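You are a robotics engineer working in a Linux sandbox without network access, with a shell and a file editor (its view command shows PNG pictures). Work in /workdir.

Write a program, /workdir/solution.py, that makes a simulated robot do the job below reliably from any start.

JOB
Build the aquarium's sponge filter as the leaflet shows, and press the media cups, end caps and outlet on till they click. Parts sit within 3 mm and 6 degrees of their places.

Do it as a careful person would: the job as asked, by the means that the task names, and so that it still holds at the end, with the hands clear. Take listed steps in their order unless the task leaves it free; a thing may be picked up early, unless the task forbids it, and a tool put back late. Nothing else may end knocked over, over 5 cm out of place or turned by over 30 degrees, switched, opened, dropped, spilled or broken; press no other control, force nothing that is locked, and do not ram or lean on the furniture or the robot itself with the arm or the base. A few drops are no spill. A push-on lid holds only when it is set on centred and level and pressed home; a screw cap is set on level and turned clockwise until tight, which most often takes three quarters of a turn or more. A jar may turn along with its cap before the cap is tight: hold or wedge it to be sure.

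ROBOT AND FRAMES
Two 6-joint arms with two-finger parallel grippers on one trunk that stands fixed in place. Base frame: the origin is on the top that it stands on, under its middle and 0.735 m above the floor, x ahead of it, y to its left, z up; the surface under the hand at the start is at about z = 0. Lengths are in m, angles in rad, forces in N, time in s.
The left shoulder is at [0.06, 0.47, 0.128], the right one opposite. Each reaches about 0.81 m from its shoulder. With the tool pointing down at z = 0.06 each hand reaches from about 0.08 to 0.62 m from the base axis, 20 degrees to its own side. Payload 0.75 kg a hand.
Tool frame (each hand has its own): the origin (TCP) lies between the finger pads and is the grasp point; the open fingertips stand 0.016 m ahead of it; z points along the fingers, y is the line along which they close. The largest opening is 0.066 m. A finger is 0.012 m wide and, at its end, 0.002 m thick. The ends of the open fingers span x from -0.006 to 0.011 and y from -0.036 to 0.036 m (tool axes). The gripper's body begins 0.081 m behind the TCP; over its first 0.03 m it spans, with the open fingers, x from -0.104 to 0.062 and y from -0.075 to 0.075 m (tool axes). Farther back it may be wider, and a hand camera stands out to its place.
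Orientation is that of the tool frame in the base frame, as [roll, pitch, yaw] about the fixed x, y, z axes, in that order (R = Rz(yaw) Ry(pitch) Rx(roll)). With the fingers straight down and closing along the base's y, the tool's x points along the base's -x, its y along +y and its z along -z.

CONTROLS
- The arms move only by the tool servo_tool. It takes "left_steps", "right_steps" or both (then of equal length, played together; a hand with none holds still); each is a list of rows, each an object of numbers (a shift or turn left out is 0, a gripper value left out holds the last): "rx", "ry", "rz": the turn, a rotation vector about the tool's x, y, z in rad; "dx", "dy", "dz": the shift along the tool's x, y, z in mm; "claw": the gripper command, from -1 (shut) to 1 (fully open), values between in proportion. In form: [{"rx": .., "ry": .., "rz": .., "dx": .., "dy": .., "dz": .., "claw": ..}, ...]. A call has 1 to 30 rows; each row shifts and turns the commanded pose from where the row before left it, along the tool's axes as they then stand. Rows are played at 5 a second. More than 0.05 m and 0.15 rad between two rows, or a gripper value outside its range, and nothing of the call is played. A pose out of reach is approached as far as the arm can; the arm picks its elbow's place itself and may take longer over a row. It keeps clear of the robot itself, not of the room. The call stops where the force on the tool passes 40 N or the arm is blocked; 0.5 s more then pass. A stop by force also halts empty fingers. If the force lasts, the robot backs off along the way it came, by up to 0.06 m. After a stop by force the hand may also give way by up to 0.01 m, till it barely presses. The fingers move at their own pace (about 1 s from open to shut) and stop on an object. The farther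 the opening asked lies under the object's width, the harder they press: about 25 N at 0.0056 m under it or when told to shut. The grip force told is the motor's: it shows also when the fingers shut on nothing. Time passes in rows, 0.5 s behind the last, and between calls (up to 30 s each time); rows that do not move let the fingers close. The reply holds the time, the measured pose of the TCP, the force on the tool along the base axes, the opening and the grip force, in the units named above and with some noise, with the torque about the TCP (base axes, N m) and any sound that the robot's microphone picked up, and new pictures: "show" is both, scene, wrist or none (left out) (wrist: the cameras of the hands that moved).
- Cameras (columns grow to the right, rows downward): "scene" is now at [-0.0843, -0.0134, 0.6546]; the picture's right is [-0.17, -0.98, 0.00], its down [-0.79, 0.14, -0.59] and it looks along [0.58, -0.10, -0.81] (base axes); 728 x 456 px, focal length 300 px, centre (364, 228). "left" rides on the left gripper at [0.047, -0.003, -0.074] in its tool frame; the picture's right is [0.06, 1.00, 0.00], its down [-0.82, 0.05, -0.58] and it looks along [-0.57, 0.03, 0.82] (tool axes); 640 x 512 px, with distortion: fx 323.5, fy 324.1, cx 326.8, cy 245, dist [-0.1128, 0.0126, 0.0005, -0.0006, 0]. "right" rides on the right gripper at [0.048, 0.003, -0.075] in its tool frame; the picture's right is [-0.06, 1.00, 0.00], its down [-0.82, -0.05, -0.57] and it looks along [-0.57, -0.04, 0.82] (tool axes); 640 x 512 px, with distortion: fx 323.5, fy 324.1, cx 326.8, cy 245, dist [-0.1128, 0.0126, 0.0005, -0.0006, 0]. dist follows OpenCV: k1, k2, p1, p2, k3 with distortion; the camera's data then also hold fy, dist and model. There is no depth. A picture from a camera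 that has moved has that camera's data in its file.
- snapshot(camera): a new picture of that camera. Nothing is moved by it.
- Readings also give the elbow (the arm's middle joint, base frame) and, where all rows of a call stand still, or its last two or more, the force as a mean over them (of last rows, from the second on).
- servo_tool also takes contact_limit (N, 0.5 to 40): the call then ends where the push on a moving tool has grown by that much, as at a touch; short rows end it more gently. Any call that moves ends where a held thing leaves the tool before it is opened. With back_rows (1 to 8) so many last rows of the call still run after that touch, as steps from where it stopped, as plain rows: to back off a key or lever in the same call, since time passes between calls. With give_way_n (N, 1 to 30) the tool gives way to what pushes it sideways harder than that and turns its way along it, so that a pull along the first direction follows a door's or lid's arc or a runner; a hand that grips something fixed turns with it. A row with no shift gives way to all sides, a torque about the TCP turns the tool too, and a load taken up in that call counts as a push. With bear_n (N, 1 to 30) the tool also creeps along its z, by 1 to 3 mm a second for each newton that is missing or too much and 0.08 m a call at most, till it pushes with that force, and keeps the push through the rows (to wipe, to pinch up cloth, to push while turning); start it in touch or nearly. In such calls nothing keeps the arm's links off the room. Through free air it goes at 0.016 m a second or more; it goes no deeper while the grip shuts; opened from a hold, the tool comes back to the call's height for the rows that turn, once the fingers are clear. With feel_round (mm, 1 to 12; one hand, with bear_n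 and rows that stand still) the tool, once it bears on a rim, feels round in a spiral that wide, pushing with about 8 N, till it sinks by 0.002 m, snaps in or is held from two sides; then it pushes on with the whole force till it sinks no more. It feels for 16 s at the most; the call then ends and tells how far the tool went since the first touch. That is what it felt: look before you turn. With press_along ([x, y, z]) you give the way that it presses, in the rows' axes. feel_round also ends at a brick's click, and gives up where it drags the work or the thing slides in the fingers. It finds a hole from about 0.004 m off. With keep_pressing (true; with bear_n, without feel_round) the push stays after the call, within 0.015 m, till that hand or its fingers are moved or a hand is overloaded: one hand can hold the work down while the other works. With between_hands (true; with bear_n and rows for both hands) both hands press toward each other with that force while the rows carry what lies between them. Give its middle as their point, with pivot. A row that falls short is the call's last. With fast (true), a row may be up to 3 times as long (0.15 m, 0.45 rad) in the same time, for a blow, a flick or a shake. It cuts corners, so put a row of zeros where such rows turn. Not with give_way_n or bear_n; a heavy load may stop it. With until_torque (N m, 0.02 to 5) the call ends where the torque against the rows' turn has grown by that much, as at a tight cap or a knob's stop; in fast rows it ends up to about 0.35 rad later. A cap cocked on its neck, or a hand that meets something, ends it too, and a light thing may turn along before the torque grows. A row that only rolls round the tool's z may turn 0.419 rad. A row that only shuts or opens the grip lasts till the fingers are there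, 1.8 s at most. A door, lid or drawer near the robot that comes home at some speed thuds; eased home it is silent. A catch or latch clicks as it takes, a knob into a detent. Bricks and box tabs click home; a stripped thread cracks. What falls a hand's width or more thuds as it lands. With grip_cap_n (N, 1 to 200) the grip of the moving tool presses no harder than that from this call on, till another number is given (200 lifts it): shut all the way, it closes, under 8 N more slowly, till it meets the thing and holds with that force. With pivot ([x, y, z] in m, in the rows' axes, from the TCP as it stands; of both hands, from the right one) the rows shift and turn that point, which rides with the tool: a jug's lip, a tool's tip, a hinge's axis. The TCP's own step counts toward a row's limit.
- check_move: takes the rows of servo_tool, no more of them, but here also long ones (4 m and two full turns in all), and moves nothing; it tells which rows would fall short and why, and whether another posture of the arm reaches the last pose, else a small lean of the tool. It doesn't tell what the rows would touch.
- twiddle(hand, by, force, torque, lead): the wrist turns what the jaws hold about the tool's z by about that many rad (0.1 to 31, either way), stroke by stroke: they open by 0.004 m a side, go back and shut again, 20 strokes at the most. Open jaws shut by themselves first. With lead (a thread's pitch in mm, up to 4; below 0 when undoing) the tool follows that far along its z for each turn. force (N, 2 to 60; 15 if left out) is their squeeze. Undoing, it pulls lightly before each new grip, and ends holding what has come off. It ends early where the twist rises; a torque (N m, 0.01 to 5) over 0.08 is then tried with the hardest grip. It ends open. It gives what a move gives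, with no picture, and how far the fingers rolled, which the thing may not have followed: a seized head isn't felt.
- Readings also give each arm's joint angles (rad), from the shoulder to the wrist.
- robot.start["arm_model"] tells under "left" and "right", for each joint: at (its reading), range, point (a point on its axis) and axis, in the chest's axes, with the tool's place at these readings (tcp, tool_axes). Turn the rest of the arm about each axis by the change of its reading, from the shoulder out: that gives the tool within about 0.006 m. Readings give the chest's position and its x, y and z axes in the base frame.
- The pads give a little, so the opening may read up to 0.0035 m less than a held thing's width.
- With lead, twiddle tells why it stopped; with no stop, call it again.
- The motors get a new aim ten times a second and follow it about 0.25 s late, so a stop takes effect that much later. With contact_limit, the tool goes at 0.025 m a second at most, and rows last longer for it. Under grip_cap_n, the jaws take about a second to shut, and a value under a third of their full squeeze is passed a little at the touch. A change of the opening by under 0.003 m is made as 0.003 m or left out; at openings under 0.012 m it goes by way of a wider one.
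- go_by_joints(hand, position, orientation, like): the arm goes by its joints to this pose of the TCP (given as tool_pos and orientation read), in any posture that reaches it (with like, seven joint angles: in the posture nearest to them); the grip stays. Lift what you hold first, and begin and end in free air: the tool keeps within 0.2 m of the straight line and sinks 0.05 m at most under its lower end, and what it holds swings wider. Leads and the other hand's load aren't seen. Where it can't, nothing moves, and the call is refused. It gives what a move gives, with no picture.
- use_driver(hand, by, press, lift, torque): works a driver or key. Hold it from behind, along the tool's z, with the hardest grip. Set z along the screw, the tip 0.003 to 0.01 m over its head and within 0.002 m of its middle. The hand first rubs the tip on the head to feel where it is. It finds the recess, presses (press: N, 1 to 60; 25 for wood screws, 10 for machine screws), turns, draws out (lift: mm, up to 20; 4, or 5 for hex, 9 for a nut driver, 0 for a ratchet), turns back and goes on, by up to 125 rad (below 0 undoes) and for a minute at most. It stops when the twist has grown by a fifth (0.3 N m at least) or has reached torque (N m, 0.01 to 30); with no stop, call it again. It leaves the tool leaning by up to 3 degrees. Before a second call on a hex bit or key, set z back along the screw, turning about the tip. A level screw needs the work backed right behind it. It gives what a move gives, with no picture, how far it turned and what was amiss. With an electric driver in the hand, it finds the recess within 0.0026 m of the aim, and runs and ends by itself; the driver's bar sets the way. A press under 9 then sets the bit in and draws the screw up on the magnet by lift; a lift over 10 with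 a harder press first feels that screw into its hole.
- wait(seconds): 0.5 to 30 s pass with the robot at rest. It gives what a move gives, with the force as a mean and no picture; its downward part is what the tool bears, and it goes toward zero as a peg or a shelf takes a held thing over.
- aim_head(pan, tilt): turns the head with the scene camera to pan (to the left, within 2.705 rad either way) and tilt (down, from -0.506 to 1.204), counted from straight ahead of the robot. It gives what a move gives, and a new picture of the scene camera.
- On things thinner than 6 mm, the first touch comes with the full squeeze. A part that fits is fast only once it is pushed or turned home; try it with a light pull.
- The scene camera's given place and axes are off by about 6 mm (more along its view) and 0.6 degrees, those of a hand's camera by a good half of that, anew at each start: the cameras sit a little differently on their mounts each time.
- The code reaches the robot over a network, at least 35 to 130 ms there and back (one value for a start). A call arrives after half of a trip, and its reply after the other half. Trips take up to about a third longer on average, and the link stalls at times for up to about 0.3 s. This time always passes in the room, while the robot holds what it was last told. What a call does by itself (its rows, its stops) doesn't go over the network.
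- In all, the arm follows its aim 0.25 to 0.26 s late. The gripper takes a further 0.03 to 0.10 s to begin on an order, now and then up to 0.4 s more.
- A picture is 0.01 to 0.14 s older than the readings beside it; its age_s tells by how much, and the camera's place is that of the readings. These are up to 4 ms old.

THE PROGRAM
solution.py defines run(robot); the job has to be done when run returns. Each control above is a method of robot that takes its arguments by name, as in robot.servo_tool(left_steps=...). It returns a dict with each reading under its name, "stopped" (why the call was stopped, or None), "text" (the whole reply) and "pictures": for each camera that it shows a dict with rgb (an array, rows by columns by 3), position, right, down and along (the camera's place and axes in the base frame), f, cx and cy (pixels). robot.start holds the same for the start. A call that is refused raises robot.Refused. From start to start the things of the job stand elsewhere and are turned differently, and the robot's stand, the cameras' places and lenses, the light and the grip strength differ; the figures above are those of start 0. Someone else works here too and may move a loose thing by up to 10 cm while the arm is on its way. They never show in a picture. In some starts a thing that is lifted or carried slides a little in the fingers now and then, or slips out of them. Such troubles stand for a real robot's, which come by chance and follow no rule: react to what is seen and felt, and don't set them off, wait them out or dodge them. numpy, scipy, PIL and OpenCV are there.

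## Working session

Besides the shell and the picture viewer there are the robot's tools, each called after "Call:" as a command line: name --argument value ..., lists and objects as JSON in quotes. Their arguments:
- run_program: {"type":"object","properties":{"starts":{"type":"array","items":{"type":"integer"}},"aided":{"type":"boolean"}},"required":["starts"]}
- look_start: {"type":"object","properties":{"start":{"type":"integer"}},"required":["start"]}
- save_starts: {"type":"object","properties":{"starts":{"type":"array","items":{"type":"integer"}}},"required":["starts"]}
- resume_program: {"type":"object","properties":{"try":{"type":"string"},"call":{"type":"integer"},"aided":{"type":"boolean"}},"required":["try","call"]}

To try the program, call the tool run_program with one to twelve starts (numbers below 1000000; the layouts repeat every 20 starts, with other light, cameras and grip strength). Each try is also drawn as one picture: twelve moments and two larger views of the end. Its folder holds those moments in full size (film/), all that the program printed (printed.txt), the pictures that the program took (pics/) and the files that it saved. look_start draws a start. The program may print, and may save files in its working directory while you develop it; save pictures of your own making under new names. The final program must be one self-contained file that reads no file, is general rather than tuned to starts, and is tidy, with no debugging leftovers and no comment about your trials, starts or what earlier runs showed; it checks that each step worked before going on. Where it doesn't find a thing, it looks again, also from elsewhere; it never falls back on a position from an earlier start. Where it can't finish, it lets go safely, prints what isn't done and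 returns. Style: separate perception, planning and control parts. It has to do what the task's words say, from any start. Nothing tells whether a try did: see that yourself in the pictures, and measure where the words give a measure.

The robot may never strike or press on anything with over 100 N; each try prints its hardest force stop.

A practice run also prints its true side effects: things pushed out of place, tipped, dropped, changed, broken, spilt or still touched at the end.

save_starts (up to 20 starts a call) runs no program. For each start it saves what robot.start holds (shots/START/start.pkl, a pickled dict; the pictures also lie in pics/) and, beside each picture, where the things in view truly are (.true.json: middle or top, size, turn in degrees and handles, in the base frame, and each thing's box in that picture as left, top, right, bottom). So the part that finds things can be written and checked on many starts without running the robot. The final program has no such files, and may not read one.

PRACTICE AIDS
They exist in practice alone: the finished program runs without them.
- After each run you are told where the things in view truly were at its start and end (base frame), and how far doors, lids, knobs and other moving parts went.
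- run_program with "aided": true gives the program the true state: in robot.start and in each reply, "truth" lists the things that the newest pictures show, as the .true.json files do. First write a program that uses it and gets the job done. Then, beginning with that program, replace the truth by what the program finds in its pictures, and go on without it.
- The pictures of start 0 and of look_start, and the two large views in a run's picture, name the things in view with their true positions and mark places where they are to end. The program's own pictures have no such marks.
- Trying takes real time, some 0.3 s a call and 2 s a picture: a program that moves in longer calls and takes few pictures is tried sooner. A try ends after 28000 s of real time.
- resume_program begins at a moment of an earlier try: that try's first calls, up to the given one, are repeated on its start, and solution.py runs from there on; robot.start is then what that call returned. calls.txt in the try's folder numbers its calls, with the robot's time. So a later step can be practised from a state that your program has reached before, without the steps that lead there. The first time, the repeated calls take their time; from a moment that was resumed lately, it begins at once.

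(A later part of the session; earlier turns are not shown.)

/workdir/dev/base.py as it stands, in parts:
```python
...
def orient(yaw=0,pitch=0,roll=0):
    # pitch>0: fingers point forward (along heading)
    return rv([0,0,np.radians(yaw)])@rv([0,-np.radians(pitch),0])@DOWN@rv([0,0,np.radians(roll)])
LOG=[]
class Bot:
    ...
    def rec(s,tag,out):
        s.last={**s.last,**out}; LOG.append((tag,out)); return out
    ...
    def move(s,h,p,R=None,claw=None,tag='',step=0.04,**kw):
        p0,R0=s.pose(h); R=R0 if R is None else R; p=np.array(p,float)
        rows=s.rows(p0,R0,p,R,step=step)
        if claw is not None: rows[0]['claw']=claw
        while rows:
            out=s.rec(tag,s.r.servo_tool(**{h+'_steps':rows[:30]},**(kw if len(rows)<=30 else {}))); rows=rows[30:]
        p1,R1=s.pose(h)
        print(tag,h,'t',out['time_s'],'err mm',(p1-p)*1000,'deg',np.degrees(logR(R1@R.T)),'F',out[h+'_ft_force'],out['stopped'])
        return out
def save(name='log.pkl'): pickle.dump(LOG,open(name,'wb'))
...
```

```bash
cd /workdir; cat > dev/p1_geom.py <<'EOF'
import cv2
import numpy as np
from scipy import ndimage
from scipy.spatial import ConvexHull
from scipy.spatial.transform import Rotation

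MM = 1e-3
DEG = np.pi / 180
X, Y, Z = np.eye(3)


# ======================================================================
# Geometry.  Poses are 4 x 4 matrices; a twist is (shift, turn).
# ======================================================================

def unit(v):
    return v / np.maximum(np.linalg.norm(v, axis=-1, keepdims=True), 1e-12)


def skew(v):
    return np.array([[0, -v[2], v[1]], [v[2], 0, -v[0]], [-v[1], v[0], 0]])


def turn(vector):
    """Rotation matrix of a rotation vector."""
    return cv2.Rodrigues(np.asarray(vector, float))[0]


def turn_vector(rotation):
    return Rotation.from_matrix(rotation).as_rotvec()


def turn_between(a, b):
    """The shortest rotation that takes direction a to direction b."""
    axis = np.cross(a, b)
    return turn(unit(axis) * np.arctan2(np.linalg.norm(axis), a @ b))


def pose(position=(0, 0, 0), rotation=np.eye(3)):
    result = np.eye(4)
    result[:3, :3], result[:3, 3] = rotation, position
    return result


def inverse(frame):
    return pose(-frame[:3, :3].T @ frame[:3, 3], frame[:3, :3].T)


def transform(frame, points):
    return np.asarray(points) @ frame[:3, :3].T + frame[:3, 3]


def shifted(frame, shift):
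    return pose(frame[:3, 3] + shift, frame[:3, :3])


def nudged(frame, twist):
    """The frame shifted, and turned about its own origin, in its parent's axes."""
    return pose(frame[:3, 3] + twist[:3], turn(twist[3:]) @ frame[:3, :3])


def twist_between(start, end):
    """The twist for which nudged(start, twist) is end."""
    return np.r_[end[:3, 3] - start[:3, 3], turn_vector(end[:3, :3] @ start[:3, :3].T)]


def lever(offset):
    """Maps a twist about one point to the twist about a point this far from it."""
    result = np.eye(6)
    result[:3, 3:] = -skew(offset)
    return result


def both(rotation):
    """The rotation applied to both halves of a twist."""
    return np.kron(np.eye(2), rotation)


def tilt_of(frame):
    return np.arccos(np.clip(frame[2, 2], -1, 1))
EOF
cat > dev/p2_solid.py <<'EOF'


# ======================================================================
# Models: every thing is a few convex solids of known size and colour.
# ======================================================================

COLOURS = {
    "room": (150, 135, 110), "board": (120, 125, 100), "wood": (150, 110, 70),
    "bore": (75, 55, 38), "black": (38, 36, 34), "slate": (62, 60, 64),
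    "glass": (100, 95, 80), "green": (35, 120, 70), "deep green": (10, 45, 25),
    "clear green": (100, 140, 95), "blue": (35, 70, 125), "deep blue": (15, 25, 45),
    "finger": (34, 32, 28),
}
PAINTS = list(COLOURS)


class Solid:
    """A convex solid, with the planes of its faces and the edges between them."""

    def __init__(self, points, paint, top=None):
        points = np.asarray(points, float)
        hull = ConvexHull(points)
        planes, face = np.unique(hull.equations.round(6) + 0.0, axis=0, return_inverse=True)
        face = face.ravel()
        self.normals, self.offsets = planes[:, :3], -planes[:, 3]
        self.paint = np.where(self.normals[:, 2] > 0.99, PAINTS.index(top or paint), PAINTS.index(paint))
        edges = [(*np.delete(hull.simplices[i], k), face[i], face[j])
                 for i, row in enumerate(hull.neighbors) for k, j in enumerate(row)
                 if i < j and face[i] != face[j]]
        edges = np.array(edges)
        self.ends, self.sides = points[edges[:, :2]], edges[:, 2:]
        self.centre = (points.min(0) + points.max(0)) / 2
        self.radius = np.linalg.norm(points - self.centre, axis=1).max()

    def outline(self, eye):
        """The edges that show from the eye: the contour, and where two paints meet."""
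        facing = (self.normals @ eye > self.offsets)[self.sides]
        paints = self.paint[self.sides]
        contour = facing[:, 0] != facing[:, 1]
        return self.ends[contour | (facing.all(1) & (paints[:, 0] != paints[:, 1]))]

    def cast(self, eye, rays):
        """For unit rays from the eye: which of them hit, how far off, and on what paint."""
        to_centre = self.centre - eye
        near = np.flatnonzero(to_centre @ to_centre - (rays @ to_centre) ** 2 < self.radius ** 2)
        slope = rays[near] @ self.normals.T
        with np.errstate(divide="ignore", invalid="ignore"):
            reach = (self.offsets - self.normals @ eye) / slope
        entry = np.where(slope < 0, reach, -np.inf)
        face, depth = entry.argmax(1), entry.max(1, initial=-np.inf)
        hit = (depth > 0) & (depth < np.where(slope >= 0, reach, np.inf).min(1, initial=np.inf))
        return near[hit], depth[hit], self.paint[face[hit]]


def lathe(rings, paint, top=None, place=np.eye(4), sides=40):
    """A solid of revolution from (radius, height) pairs in mm."""
    angles = np.arange(sides) * 2 * np.pi / sides
    points = [(r * np.cos(a), r * np.sin(a), z) for r, z in rings for a in angles]
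    return Solid(transform(place, np.array(points) * MM), paint, top)


def disc(radius, height, paint, place=np.eye(4)):
    """The look of a hole in a flat face."""
    return lathe([(radius, height - 0.05), (radius, height + 0.05)], paint, place=place)


def box(low, high, paint, top=None, rounding=0.0):
    """A box between two corners in mm, with its edges rounded."""
    corners = np.array([(x, y, z) for x in (-1, 1) for y in (-1, 1) for z in (-1, 1)])
    middle, half = np.add(low, high) / 2, np.subtract(high, low) / 2 - rounding
    fan = unit(np.array([(i, j, 3 - i - j) for i in range(4) for j in range(4 - i)], float))
    points = middle + corners[:, None] * (half + rounding * fan)
    return Solid(np.unique(points.reshape(-1, 3), axis=0) * MM, paint, top)
EOF
cat > dev/p4_edges.py <<'EOF'


# ======================================================================
# Perception, part 1: matching a model's outline to a picture.
# ======================================================================

def shade(rgb):
    """Brightness and two hue measures, whose differences do not depend on the light."""
    r, g, b = np.moveaxis(np.log(np.asarray(rgb, np.float32) + 10), -1, 0)
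    return np.stack([(r + g + b) / 3, 1.6 * (g - r), 1.3 * (b - g)], -1)


SHADES = shade([COLOURS[name] for name in PAINTS])


class Picture:
    """An image with its lens, and the camera's pose as the robot reports it."""

    def __init__(self, camera, data):
        self.camera = camera
        self.rgb = np.asarray(data["rgb"], np.float32)
        self.size = np.array(self.rgb.shape[1::-1])
        self.focal = np.array([data["f"], data.get("fy", data["f"])])
        self.centre = np.array([data["cx"], data["cy"]]) - PIXEL_CENTRE
        self.dist = np.array(data.get("dist", np.zeros(5)), float)
        axes = np.array([data["right"], data["down"], data["along"]], float).T
        self.reported = pose(data["position"], Rotation.from_matrix(axes).as_matrix())

    def _warp(self, xy):
        k1, k2, p1, p2, k3 = self.dist
        x, y = xy[..., 0], xy[..., 1]
        r2 = np.minimum(x * x + y * y, 3.0)
        radial = 1 + r2 * (k1 + r2 * (k2 + r2 * k3))
        return np.stack([x * radial + 2 * p1 * x * y + p2 * (r2 + 2 * x * x),
                         y * radial + 2 * p2 * x * y + p1 * (r2 + 2 * y * y)], -1)

    def project(self, points):
        """Pixels of points in the camera's frame."""
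        return self._warp(points[..., :2] / np.maximum(points[..., 2:], 1e-4)) * self.focal + self.centre

    def rays(self, pixels):
        """Unit rays through pixels, in the camera's frame."""
        seen = (pixels - self.centre) / self.focal
        xy = seen.copy()
        for _ in range(10 if self.dist.any() else 0):
            xy += seen - self._warp(xy)
        return unit(np.concatenate([xy, np.ones_like(xy[..., :1])], -1))

    def inside(self, pixels, margin=3):
        return ((pixels > margin) & (pixels < self.size - 1 - margin)).all(-1)

    def sample(self, pixels):
        pixels = pixels.astype(np.float32)
        return cv2.remap(self.rgb, pixels[..., 0], pixels[..., 1], cv2.INTER_CUBIC,
                         borderMode=cv2.BORDER_REPLICATE).clip(0)


def cast(things, rays):
    """First hits of camera rays on things, given as (solids, pose in the camera's frame).

    Returns for each ray the index of the thing (-1 for none), the distance and the paint.
    """
    which, paint = np.full(len(rays), -1), np.zeros(len(rays), int)
    depth = np.full(len(rays), np.inf)
    for index, (solids, frame) in enumerate(things):
        eye, local = inverse(frame)[:3, 3], rays @ frame[:3, :3]
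        for solid in solids:
            hit, distance, colour = solid.cast(eye, local)
            nearer = distance < depth[hit]
            hit = hit[nearer]
            which[hit], depth[hit], paint[hit] = index, distance[nearer], colour[nearer]
    return which, depth, paint


class Outline:
    """Points on the visible edges of one thing, each with the step in colour to expect."""

    def __init__(self, picture, solids, frame, others, spacing=3.0, most=260):
        self.picture = picture
        eye = inverse(frame)[:3, 3]
        ends = np.concatenate([solid.outline(eye) for solid in solids])
        points, along = self._spread(ends, frame, spacing, most)
        seen = transform(frame, points)
        pixels = picture.project(seen)
        tangent = unit(picture.project(seen + 1e-5 * along @ frame[:3, :3].T) - pixels)
        normals = tangent[:, ::-1] * (1, -1)
        probes = pixels[:, None] + normals[:, None] * np.array([-2.0, -0.4, 0.4, 2.0])[:, None]
        hits = cast([(solids, frame)] + others, picture.rays(probes.reshape(-1, 2)))
        which, depth, paint = (h.reshape(-1, 4) for h in hits)
        step = SHADES[paint[:, 2]] - SHADES[paint[:, 1]]
        keep = (((which[:, 1:3] == 0).any(1))
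                & (depth[:, 1:3].max(1) > np.linalg.norm(seen, axis=1) - 1.5 * MM)
                & (paint[:, 0] == paint[:, 1]) & (paint[:, 2] == paint[:, 3])
                & (np.linalg.norm(step, axis=1) > 0.3))
        self.points, self.pixels, self.normals = points[keep], pixels[keep], normals[keep]
        self.step, self.paints = step[keep], paint[keep, 1:3]

    def _spread(self, ends, frame, spacing, most):
        """Evenly spaced points (and directions) on those parts of the edges that are in view."""
        cuts = np.ceil(np.linalg.norm(ends[:, 1] - ends[:, 0], axis=1) / (6 * MM)).astype(int)
        edge = np.repeat(np.arange(len(ends)), cuts)
        piece = (ends[edge, 1] - ends[edge, 0]) / cuts[edge, None]
        start = ends[edge, 0] + piece * (np.arange(len(edge)) - (np.cumsum(cuts) - cuts)[edge])[:, None]
        a, b = (self.picture.project(transform(frame, p)) for p in (start, start + piece))
        length = np.linalg.norm(b - a, axis=1) * (self.picture.inside(a) & self.picture.inside(b))
        total = np.cumsum(length)
        spacing = max(spacing, total[-1] / (2 * most))
        marks = np.arange(spacing / 2, total[-1], spacing)
        at = np.searchsorted(total, marks)
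        share = 1 - (total[at] - marks) / length[at]
        return start[at] + share[:, None] * piece[at], unit(piece[at])

    def __len__(self):
        return len(self.points)

    def slopes(self, frame):
        """How far each point moves along its normal (px) for a twist of the thing."""
        seen = transform(frame, self.points)
        moved = self.picture.project(seen[:, None] + 1e-6 * np.eye(3)) - self.picture.project(seen)[:, None]
        shift = np.einsum("nij,nj->ni", moved, self.normals) / 1e-6
        return np.hstack([shift, np.cross(seen - frame[:3, 3], shift)])

    def search(self, reach):
        """Scores (0 to 1) for the edge lying at each half pixel along the normals, and exact offsets."""
        offsets = np.arange(-2 * reach - 6, 2 * reach + 7) / 2
        line = self.pixels[:, None] + offsets[:, None] * self.normals[:, None]
        side = self.normals[:, None, ::-1] * (1, -1)
        profile = sum(self.picture.sample(line + s * side) for s in (-1, 0, 1)) / 3
        tones = ndimage.uniform_filter1d(shade(profile), 3, axis=1)
        found = np.roll(tones, -3, 1) - np.roll(tones, 3, 1)
        size = np.linalg.norm(self.step, axis=1)[:, None]
        along = np.einsum("nsk,nk->ns", found, self.step) / size
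        agree = along / (np.linalg.norm(found, axis=2) + 0.03)
        strength = np.tanh(np.clip(along, 0, None) / (0.45 * size)) * np.clip(2 * agree - 0.7, 0, 1)
        # The exact place is where the colour changes fastest, between the two colours found there.
        rise = np.roll(profile, -3, 1) - np.roll(profile, 3, 1)
        slope = ndimage.gaussian_filter1d(profile, 1.3, axis=1, order=1)
        before, here, after = ((np.roll(slope, s, 1) * rise).sum(2) for s in (1, 0, -1))
        peak = (here > 0) & (here >= before) & (here > after)
        exact = offsets + 0.25 * (before - after) / np.minimum(before - 2 * here + after, -1e-6)
        score = strength * peak * self.picture.inside(line, 1)
        return score[:, 6:-6], exact[:, 6:-6]
EOF
cat > dev/offline.py <<'EOF'
import pickle,re,json,glob,sys,time
for f in ('p1_geom','p2_solid'): exec(open(f'/workdir/dev/{f}.py').read())
PIXEL_CENTRE=0.5
exec(open('/workdir/dev/p4_edges.py').read())
np.set_printoptions(precision=3, suppress=True, linewidth=160)
DIMS=dict(fl=100,fw=35,fh=26,fr=3,sp=62,sr=8,sh=34,sc=1,dot=5,
 cr=25,ch=46,cb=12,ct=34,cg=24.2,cho=9,
 pr=8,ph=10,flr=14,flh=14,str=8,sth=86,stc=1,
 spr=26,sph=60,spho=9,capr=14,caph=18,capc=2,
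 colr=13.5,colh=16,colc=2,tr=9,th=160,
 orr=13.5,oh=35,oc=2,osr=8,osl=26.5,osh=23,oho=10,
 bw=18,bh=15,bho=9)
def shapes(d):
    S={}
    S['foot']=[box((-d['fw'],-d['fl'],0),(d['fw'],d['fl'],d['fh']),'black',rounding=d['fr'])]
    for k in (-1,0,1):
        pl=pose((0,k*d['sp']*MM,0))
        S['foot']+=[lathe([(d['sr'],d['fh']),(d['sr'],d['sh']-d['sc']),(d['sr']-d['sc'],d['sh'])],'green',place=pl),disc(d['dot'],d['sh'],'black',pl)]
    S['cup']=[lathe([(d['cr'],0),(d['cr'],d['cb'])],'black'),lathe([(d['cg'],d['cb']),(d['cg'],d['ct'])],'glass'),lathe([(d['cr'],d['ct']),(d['cr'],d['ch'])],'black','slate'),disc(d['cho'],d['ch'],'black')]
    S['strainer']=[lathe([(d['pr']-1,0),(d['pr'],1),(d['pr'],d['ph'])],'green'),lathe([(d['flr'],d['ph']),(d['flr'],d['flh'])],'green'),lathe([(d['str'],d['flh']),(d['str'],d['sth']-d['stc']),(d['str']-d['stc'],d['sth'])],'green')]
    S['sponge']=[lathe([(d['spr'],0),(d['spr'],d['sph'])],'blue'),disc(d['spho'],d['sph'],'deep blue')]
    S['cap']=[lathe([(d['capr'],0),(d['capr'],d['caph']-d['capc']),(d['capr']-d['capc'],d['caph'])],'black')]
    S['tube']=[lathe([(d['colr'],0),(d['colr'],d['colh']-d['colc']),(d['colr']-d['colc'],d['colh'])],'black'),lathe([(d['tr'],d['colh']),(d['tr'],d['th']-1),(d['tr']-1,d['th'])],'clear green')]
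    pl=pose((0,0,d['osh']*MM),turn(Y*np.pi/2))
    S['outlet']=[lathe([(d['orr'],0),(d['orr'],d['oh']-d['oc']),(d['orr']-d['oc'],d['oh'])],'green'),disc(d['oho'],0,'deep green'),lathe([(d['osr'],0),(d['osr'],d['osl'])],'green',place=pl),disc(d['osr']-1.5,d['osl'],'black',pl)]
    S['block']=[box((-d['bw'],-d['bw'],0),(d['bw'],d['bw'],d['bh']),'wood'),disc(d['bho'],d['bh'],'bore')]
    S['board']=[box((-162.5,-440,-9),(162.5,440,0),'board')]
    return S
KIND={'strainer':'strainer','filter sponge':'sponge','lift tube':'tube','media cup':'cup','end cap':'cap','outlet':'outlet','weighted filter foot':'foot','work board':'board'}
def true_things(start):
    out=[]
    for t in json.load(open(f'/workdir/shots/{start%20}/pics/000_scene.true.json'))['things']:
        k=KIND.get(t['name'])
        if k and t['tilt']==0: out.append([k,pose([t['centre'][0],t['centre'][1],0.009])])
    return out
def draw(pic,things,scale=2,gamma=0.75):
    im=cv2.resize((255*(pic.rgb/255)**gamma).astype(np.uint8)[...,::-1],None,fx=scale,fy=scale,interpolation=cv2.INTER_CUBIC)
    for i,(s,T) in enumerate(things):
        o=Outline(pic,s,T,things[:i]+things[i+1:])
        for p in o.pixels: cv2.circle(im,tuple(np.round(((p+.5)*scale-.5)*16).astype(int)),12,(0,0,255),-1,cv2.LINE_AA,4)
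    return im
EOF
cat > /tmp/t.py <<'EOF'
exec(open('/workdir/dev/offline.py').read())
t=time.time();S=shapes(DIMS);print(time.time()-t)
L=pickle.load(open('/workdir/runs/005_start0/log.pkl','rb'))
ims=[]
for tag,o in L:
    if tag=='cal':
        for c,d in o['pictures'].items():
            pic=Picture(c,d); th=[(S[k],inverse(pic.reported)@T) for k,T in true_things(0)]
            t=time.time();ims.append(draw(pic,th,1)[:330])
print(time.time()-t)
cv2.imwrite('/tmp/a.png',np.vstack([np.hstack([ims[i],ims[i+16]]) for i in (0,3,6)]))
EOF
python3 /tmp/t.py
```

```text
0.057289838790893555
0.02800464630126953
```

View /tmp/a.png

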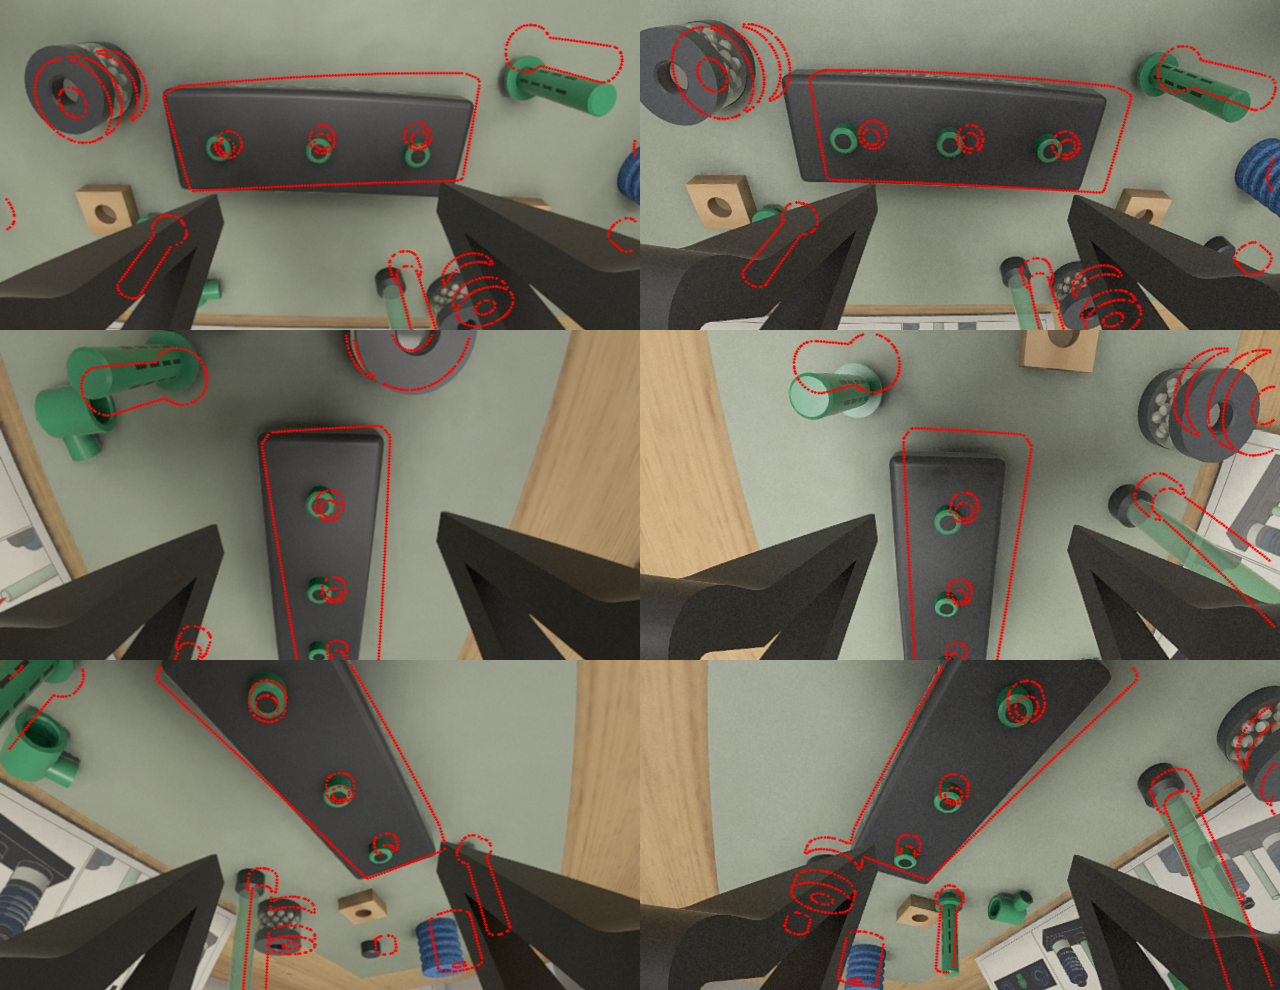

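```bash
cd /workdir; sed -i 's/^        print(tag,h,/        say(tag,h,/' dev/base.py; cat >> dev/base.py <<'EOF'
def say(*a):
    with open('say.txt','a') as f: print(*a,file=f)
EOF
cat dev/base.py > solution.py; cat >> solution.py <<'EOF'
def run(robot):
    b=Bot(robot)
    LOG.append(('start',robot.start))
    b.move('left',[0.25,0.40,0.25],orient(0))
    b.move('right',[0.25,-0.40,0.25],orient(0))
    for h,s in (('right',1),('left',-1)):
        b.move(h,[0.22,-s*0.2,0.12],orient(s*150,0))
        for c in (1,0.5,0,-0.5,-0.8,-1):
            b.rec('fing',robot.servo_tool(**{h+'_steps':[{'claw':c}]+[{}]*4},show='wrist'))
        b.move(h,[0.25,-s*0.40,0.25],orient(0),claw=1)
    for yaw in (0,45,90,135,-45):
        b.move('right',[0.30,-0.08,0.17],orient(yaw,0))
        b.move('left',[0.30,0.07,0.24],orient(-90,45),show='wrist',tag='other')
    b.move('right',[0.30,-0.08,0.17],orient(0,0),claw=-1)
    b.move('left',[0.30,0.07,0.24],orient(-90,45),show='wrist',tag='other')
    save()
EOF
```

```text
(no output)
```

Call:
run_program --starts '[0]'

```text
start 0: the program ran to its end; ended at 63 s after 30 calls; force stops 0; side effects: none; picture: runs/006_start0/film.png
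truly, at the start (base frame, m): strainer middle [0.288, 0.119, 0.052], turned -114.0 degrees; filter sponge middle [0.346, 0.266, 0.039], turned -109.0 degrees; strainer middle [0.416, -0.15, 0.052], turned 152.0 degrees; filter sponge middle [0.386, -0.336, 0.039], turned 97.0 degrees; lift tube middle [0.469, 0.055, 0.089], turned -90.0 degrees; media cup middle [0.486, 0.121, 0.032], turned 167.0 degrees; end cap middle [0.44, 0.271, 0.018], turned 98.0 degrees; media cup middle [0.301, -0.163, 0.032], turned -56.0 degrees; end cap middle [0.293, -0.323, 0.018], turned -134.0 degrees; outlet middle [0.476, -0.123, 0.021], turned 94.0 degrees; weighted filter foot middle [0.34, -0.015, 0.026], turned -90.0 degrees; work board middle [0.362, -0.015, 0.012], turned -90.0 degrees; leaflet middle [0.643, -0.093, 0.133], turned -89.0 degrees
truly, at the end (base frame, m): strainer middle [0.288, 0.119, 0.052], turned -114.0 degrees; filter sponge middle [0.346, 0.266, 0.039], turned -109.0 degrees; strainer middle [0.416, -0.15, 0.052], turned 152.0 degrees; filter sponge middle [0.386, -0.336, 0.039], turned 97.0 degrees; lift tube middle [0.469, 0.055, 0.089], turned -90.0 degrees; media cup middle [0.486, 0.121, 0.032], turned 167.0 degrees; end cap middle [0.44, 0.271, 0.018], turned 98.0 degrees; media cup middle [0.301, -0.163, 0.032], turned -56.0 degrees; end cap middle [0.293, -0.323, 0.018], turned -134.0 degrees; outlet middle [0.476, -0.123, 0.021], turned 94.0 degrees; weighted filter foot middle [0.34, -0.015, 0.026], turned -90.0 degrees; work board middle [0.362, -0.015, 0.012], turned -90.0 degrees; leaflet middle [0.643, -0.093, 0.133], turned -89.0 degrees
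```

```bash
cd /workdir/runs/006_start0/pics; ls *.png | tr '\n' ' '; python3 - <<'EOF'
import cv2,numpy as np,glob
fs=sorted(glob.glob('*_right.png'))[1:]
ims=[(255*(cv2.imread(f)/255.)**0.55).astype(np.uint8) for f in (fs[0],fs[2],fs[5])]
fs=sorted(glob.glob('*_left.png'))[-6:]
ims+=[cv2.rotate((255*(cv2.imread(f)/255.)**0.55).astype(np.uint8),cv2.ROTATE_180) for f in (fs[0],fs[2],fs[5])]
cv2.imwrite('/tmp/a.png',np.vstack([np.hstack(ims[:3]),np.hstack(ims[3:])]))
EOF
```

```text
000_left.png 000_right.png 000_scene.png 005_right.png 006_right.png 007_right.png 009_right.png 010_right.png 011_right.png 016_left.png 017_left.png 018_left.png 020_left.png 021_left.png 022_left.png 027_left.png 029_left.png 032_left.png 034_left.png 037_left.png 040_left.png 
```

View /tmp/a.png

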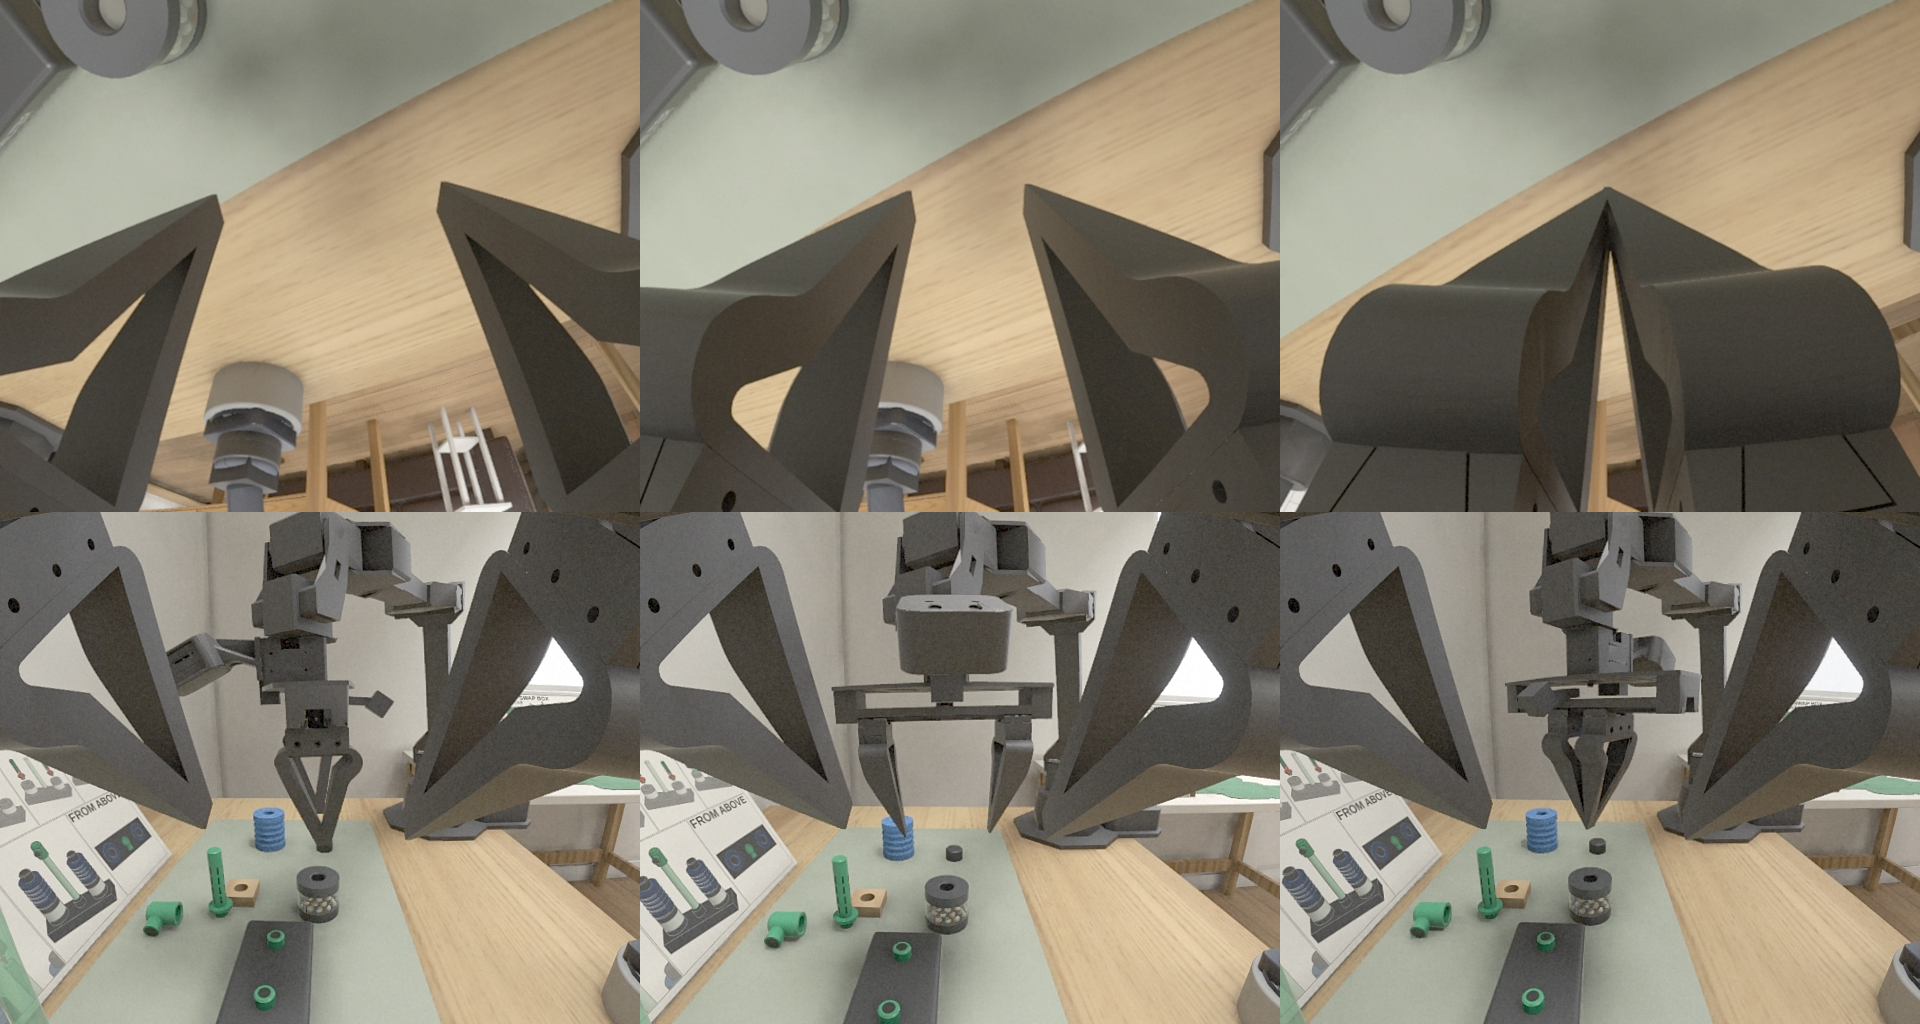

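```bash
cd /workdir; cat > /tmp/t.py <<'EOF'
exec(open('/workdir/dev/offline.py').read())
L=pickle.load(open('/workdir/runs/006_start0/log.pkl','rb'))
O=[o for t,o in L if t=='other']
ims=[]
for o,ax in ((O[0],0),(O[2],1)):
    pic=Picture('left',o['pictures']['left'])
    T=pose(o['right_tool_pos'],Rotation.from_euler('xyz',o['right_orientation']).as_matrix())
    C=inverse(pic.reported)@T
    s=np.arange(-130,130,1/3)*MM; z=np.arange(-260,30,1/3)*MM
    P=np.zeros((len(z),len(s),3)); P[...,ax]=s[None]; P[...,2]=z[:,None]
    if ax==0: P[...,1]=0.0
    im=pic.sample(pic.project(transform(C,P)))
    im=np.ascontiguousarray((255*(im.clip(0,255)/255)**0.55).astype(np.uint8)[...,::-1])
    for v in range(-120,130,20): cv2.line(im,((v+130)*3,0),((v+130)*3,2000),(0,0,255) if v==0 else (255,160,0),1); cv2.putText(im,str(v),((v+130)*3,12),0,0.4,(0,0,255))
    for v in range(-240,30,20): cv2.line(im,(0,(v+260)*3),(2000,(v+260)*3),(0,0,255) if v==0 else (255,160,0),1); cv2.putText(im,str(v),(0,(v+260)*3),0,0.4,(0,0,255))
    ims.append(im)
cv2.imwrite('/tmp/a.png',np.hstack(ims))
print([ (o['right_width'],o['left_width']) for t,o in L if t=='fing'])
EOF
python3 /tmp/t.py
```

```text
[(0.0659, 0.0659), (0.05, 0.0659), (0.0329, 0.0659), (0.017, 0.0659), (0.0059, 0.0659), (0.0, 0.0659), (0.0659, 0.0659), (0.0659, 0.05), (0.0659, 0.0329), (0.0659, 0.0159), (0.0659, 0.0059), (0.0659, 0.0)]
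```

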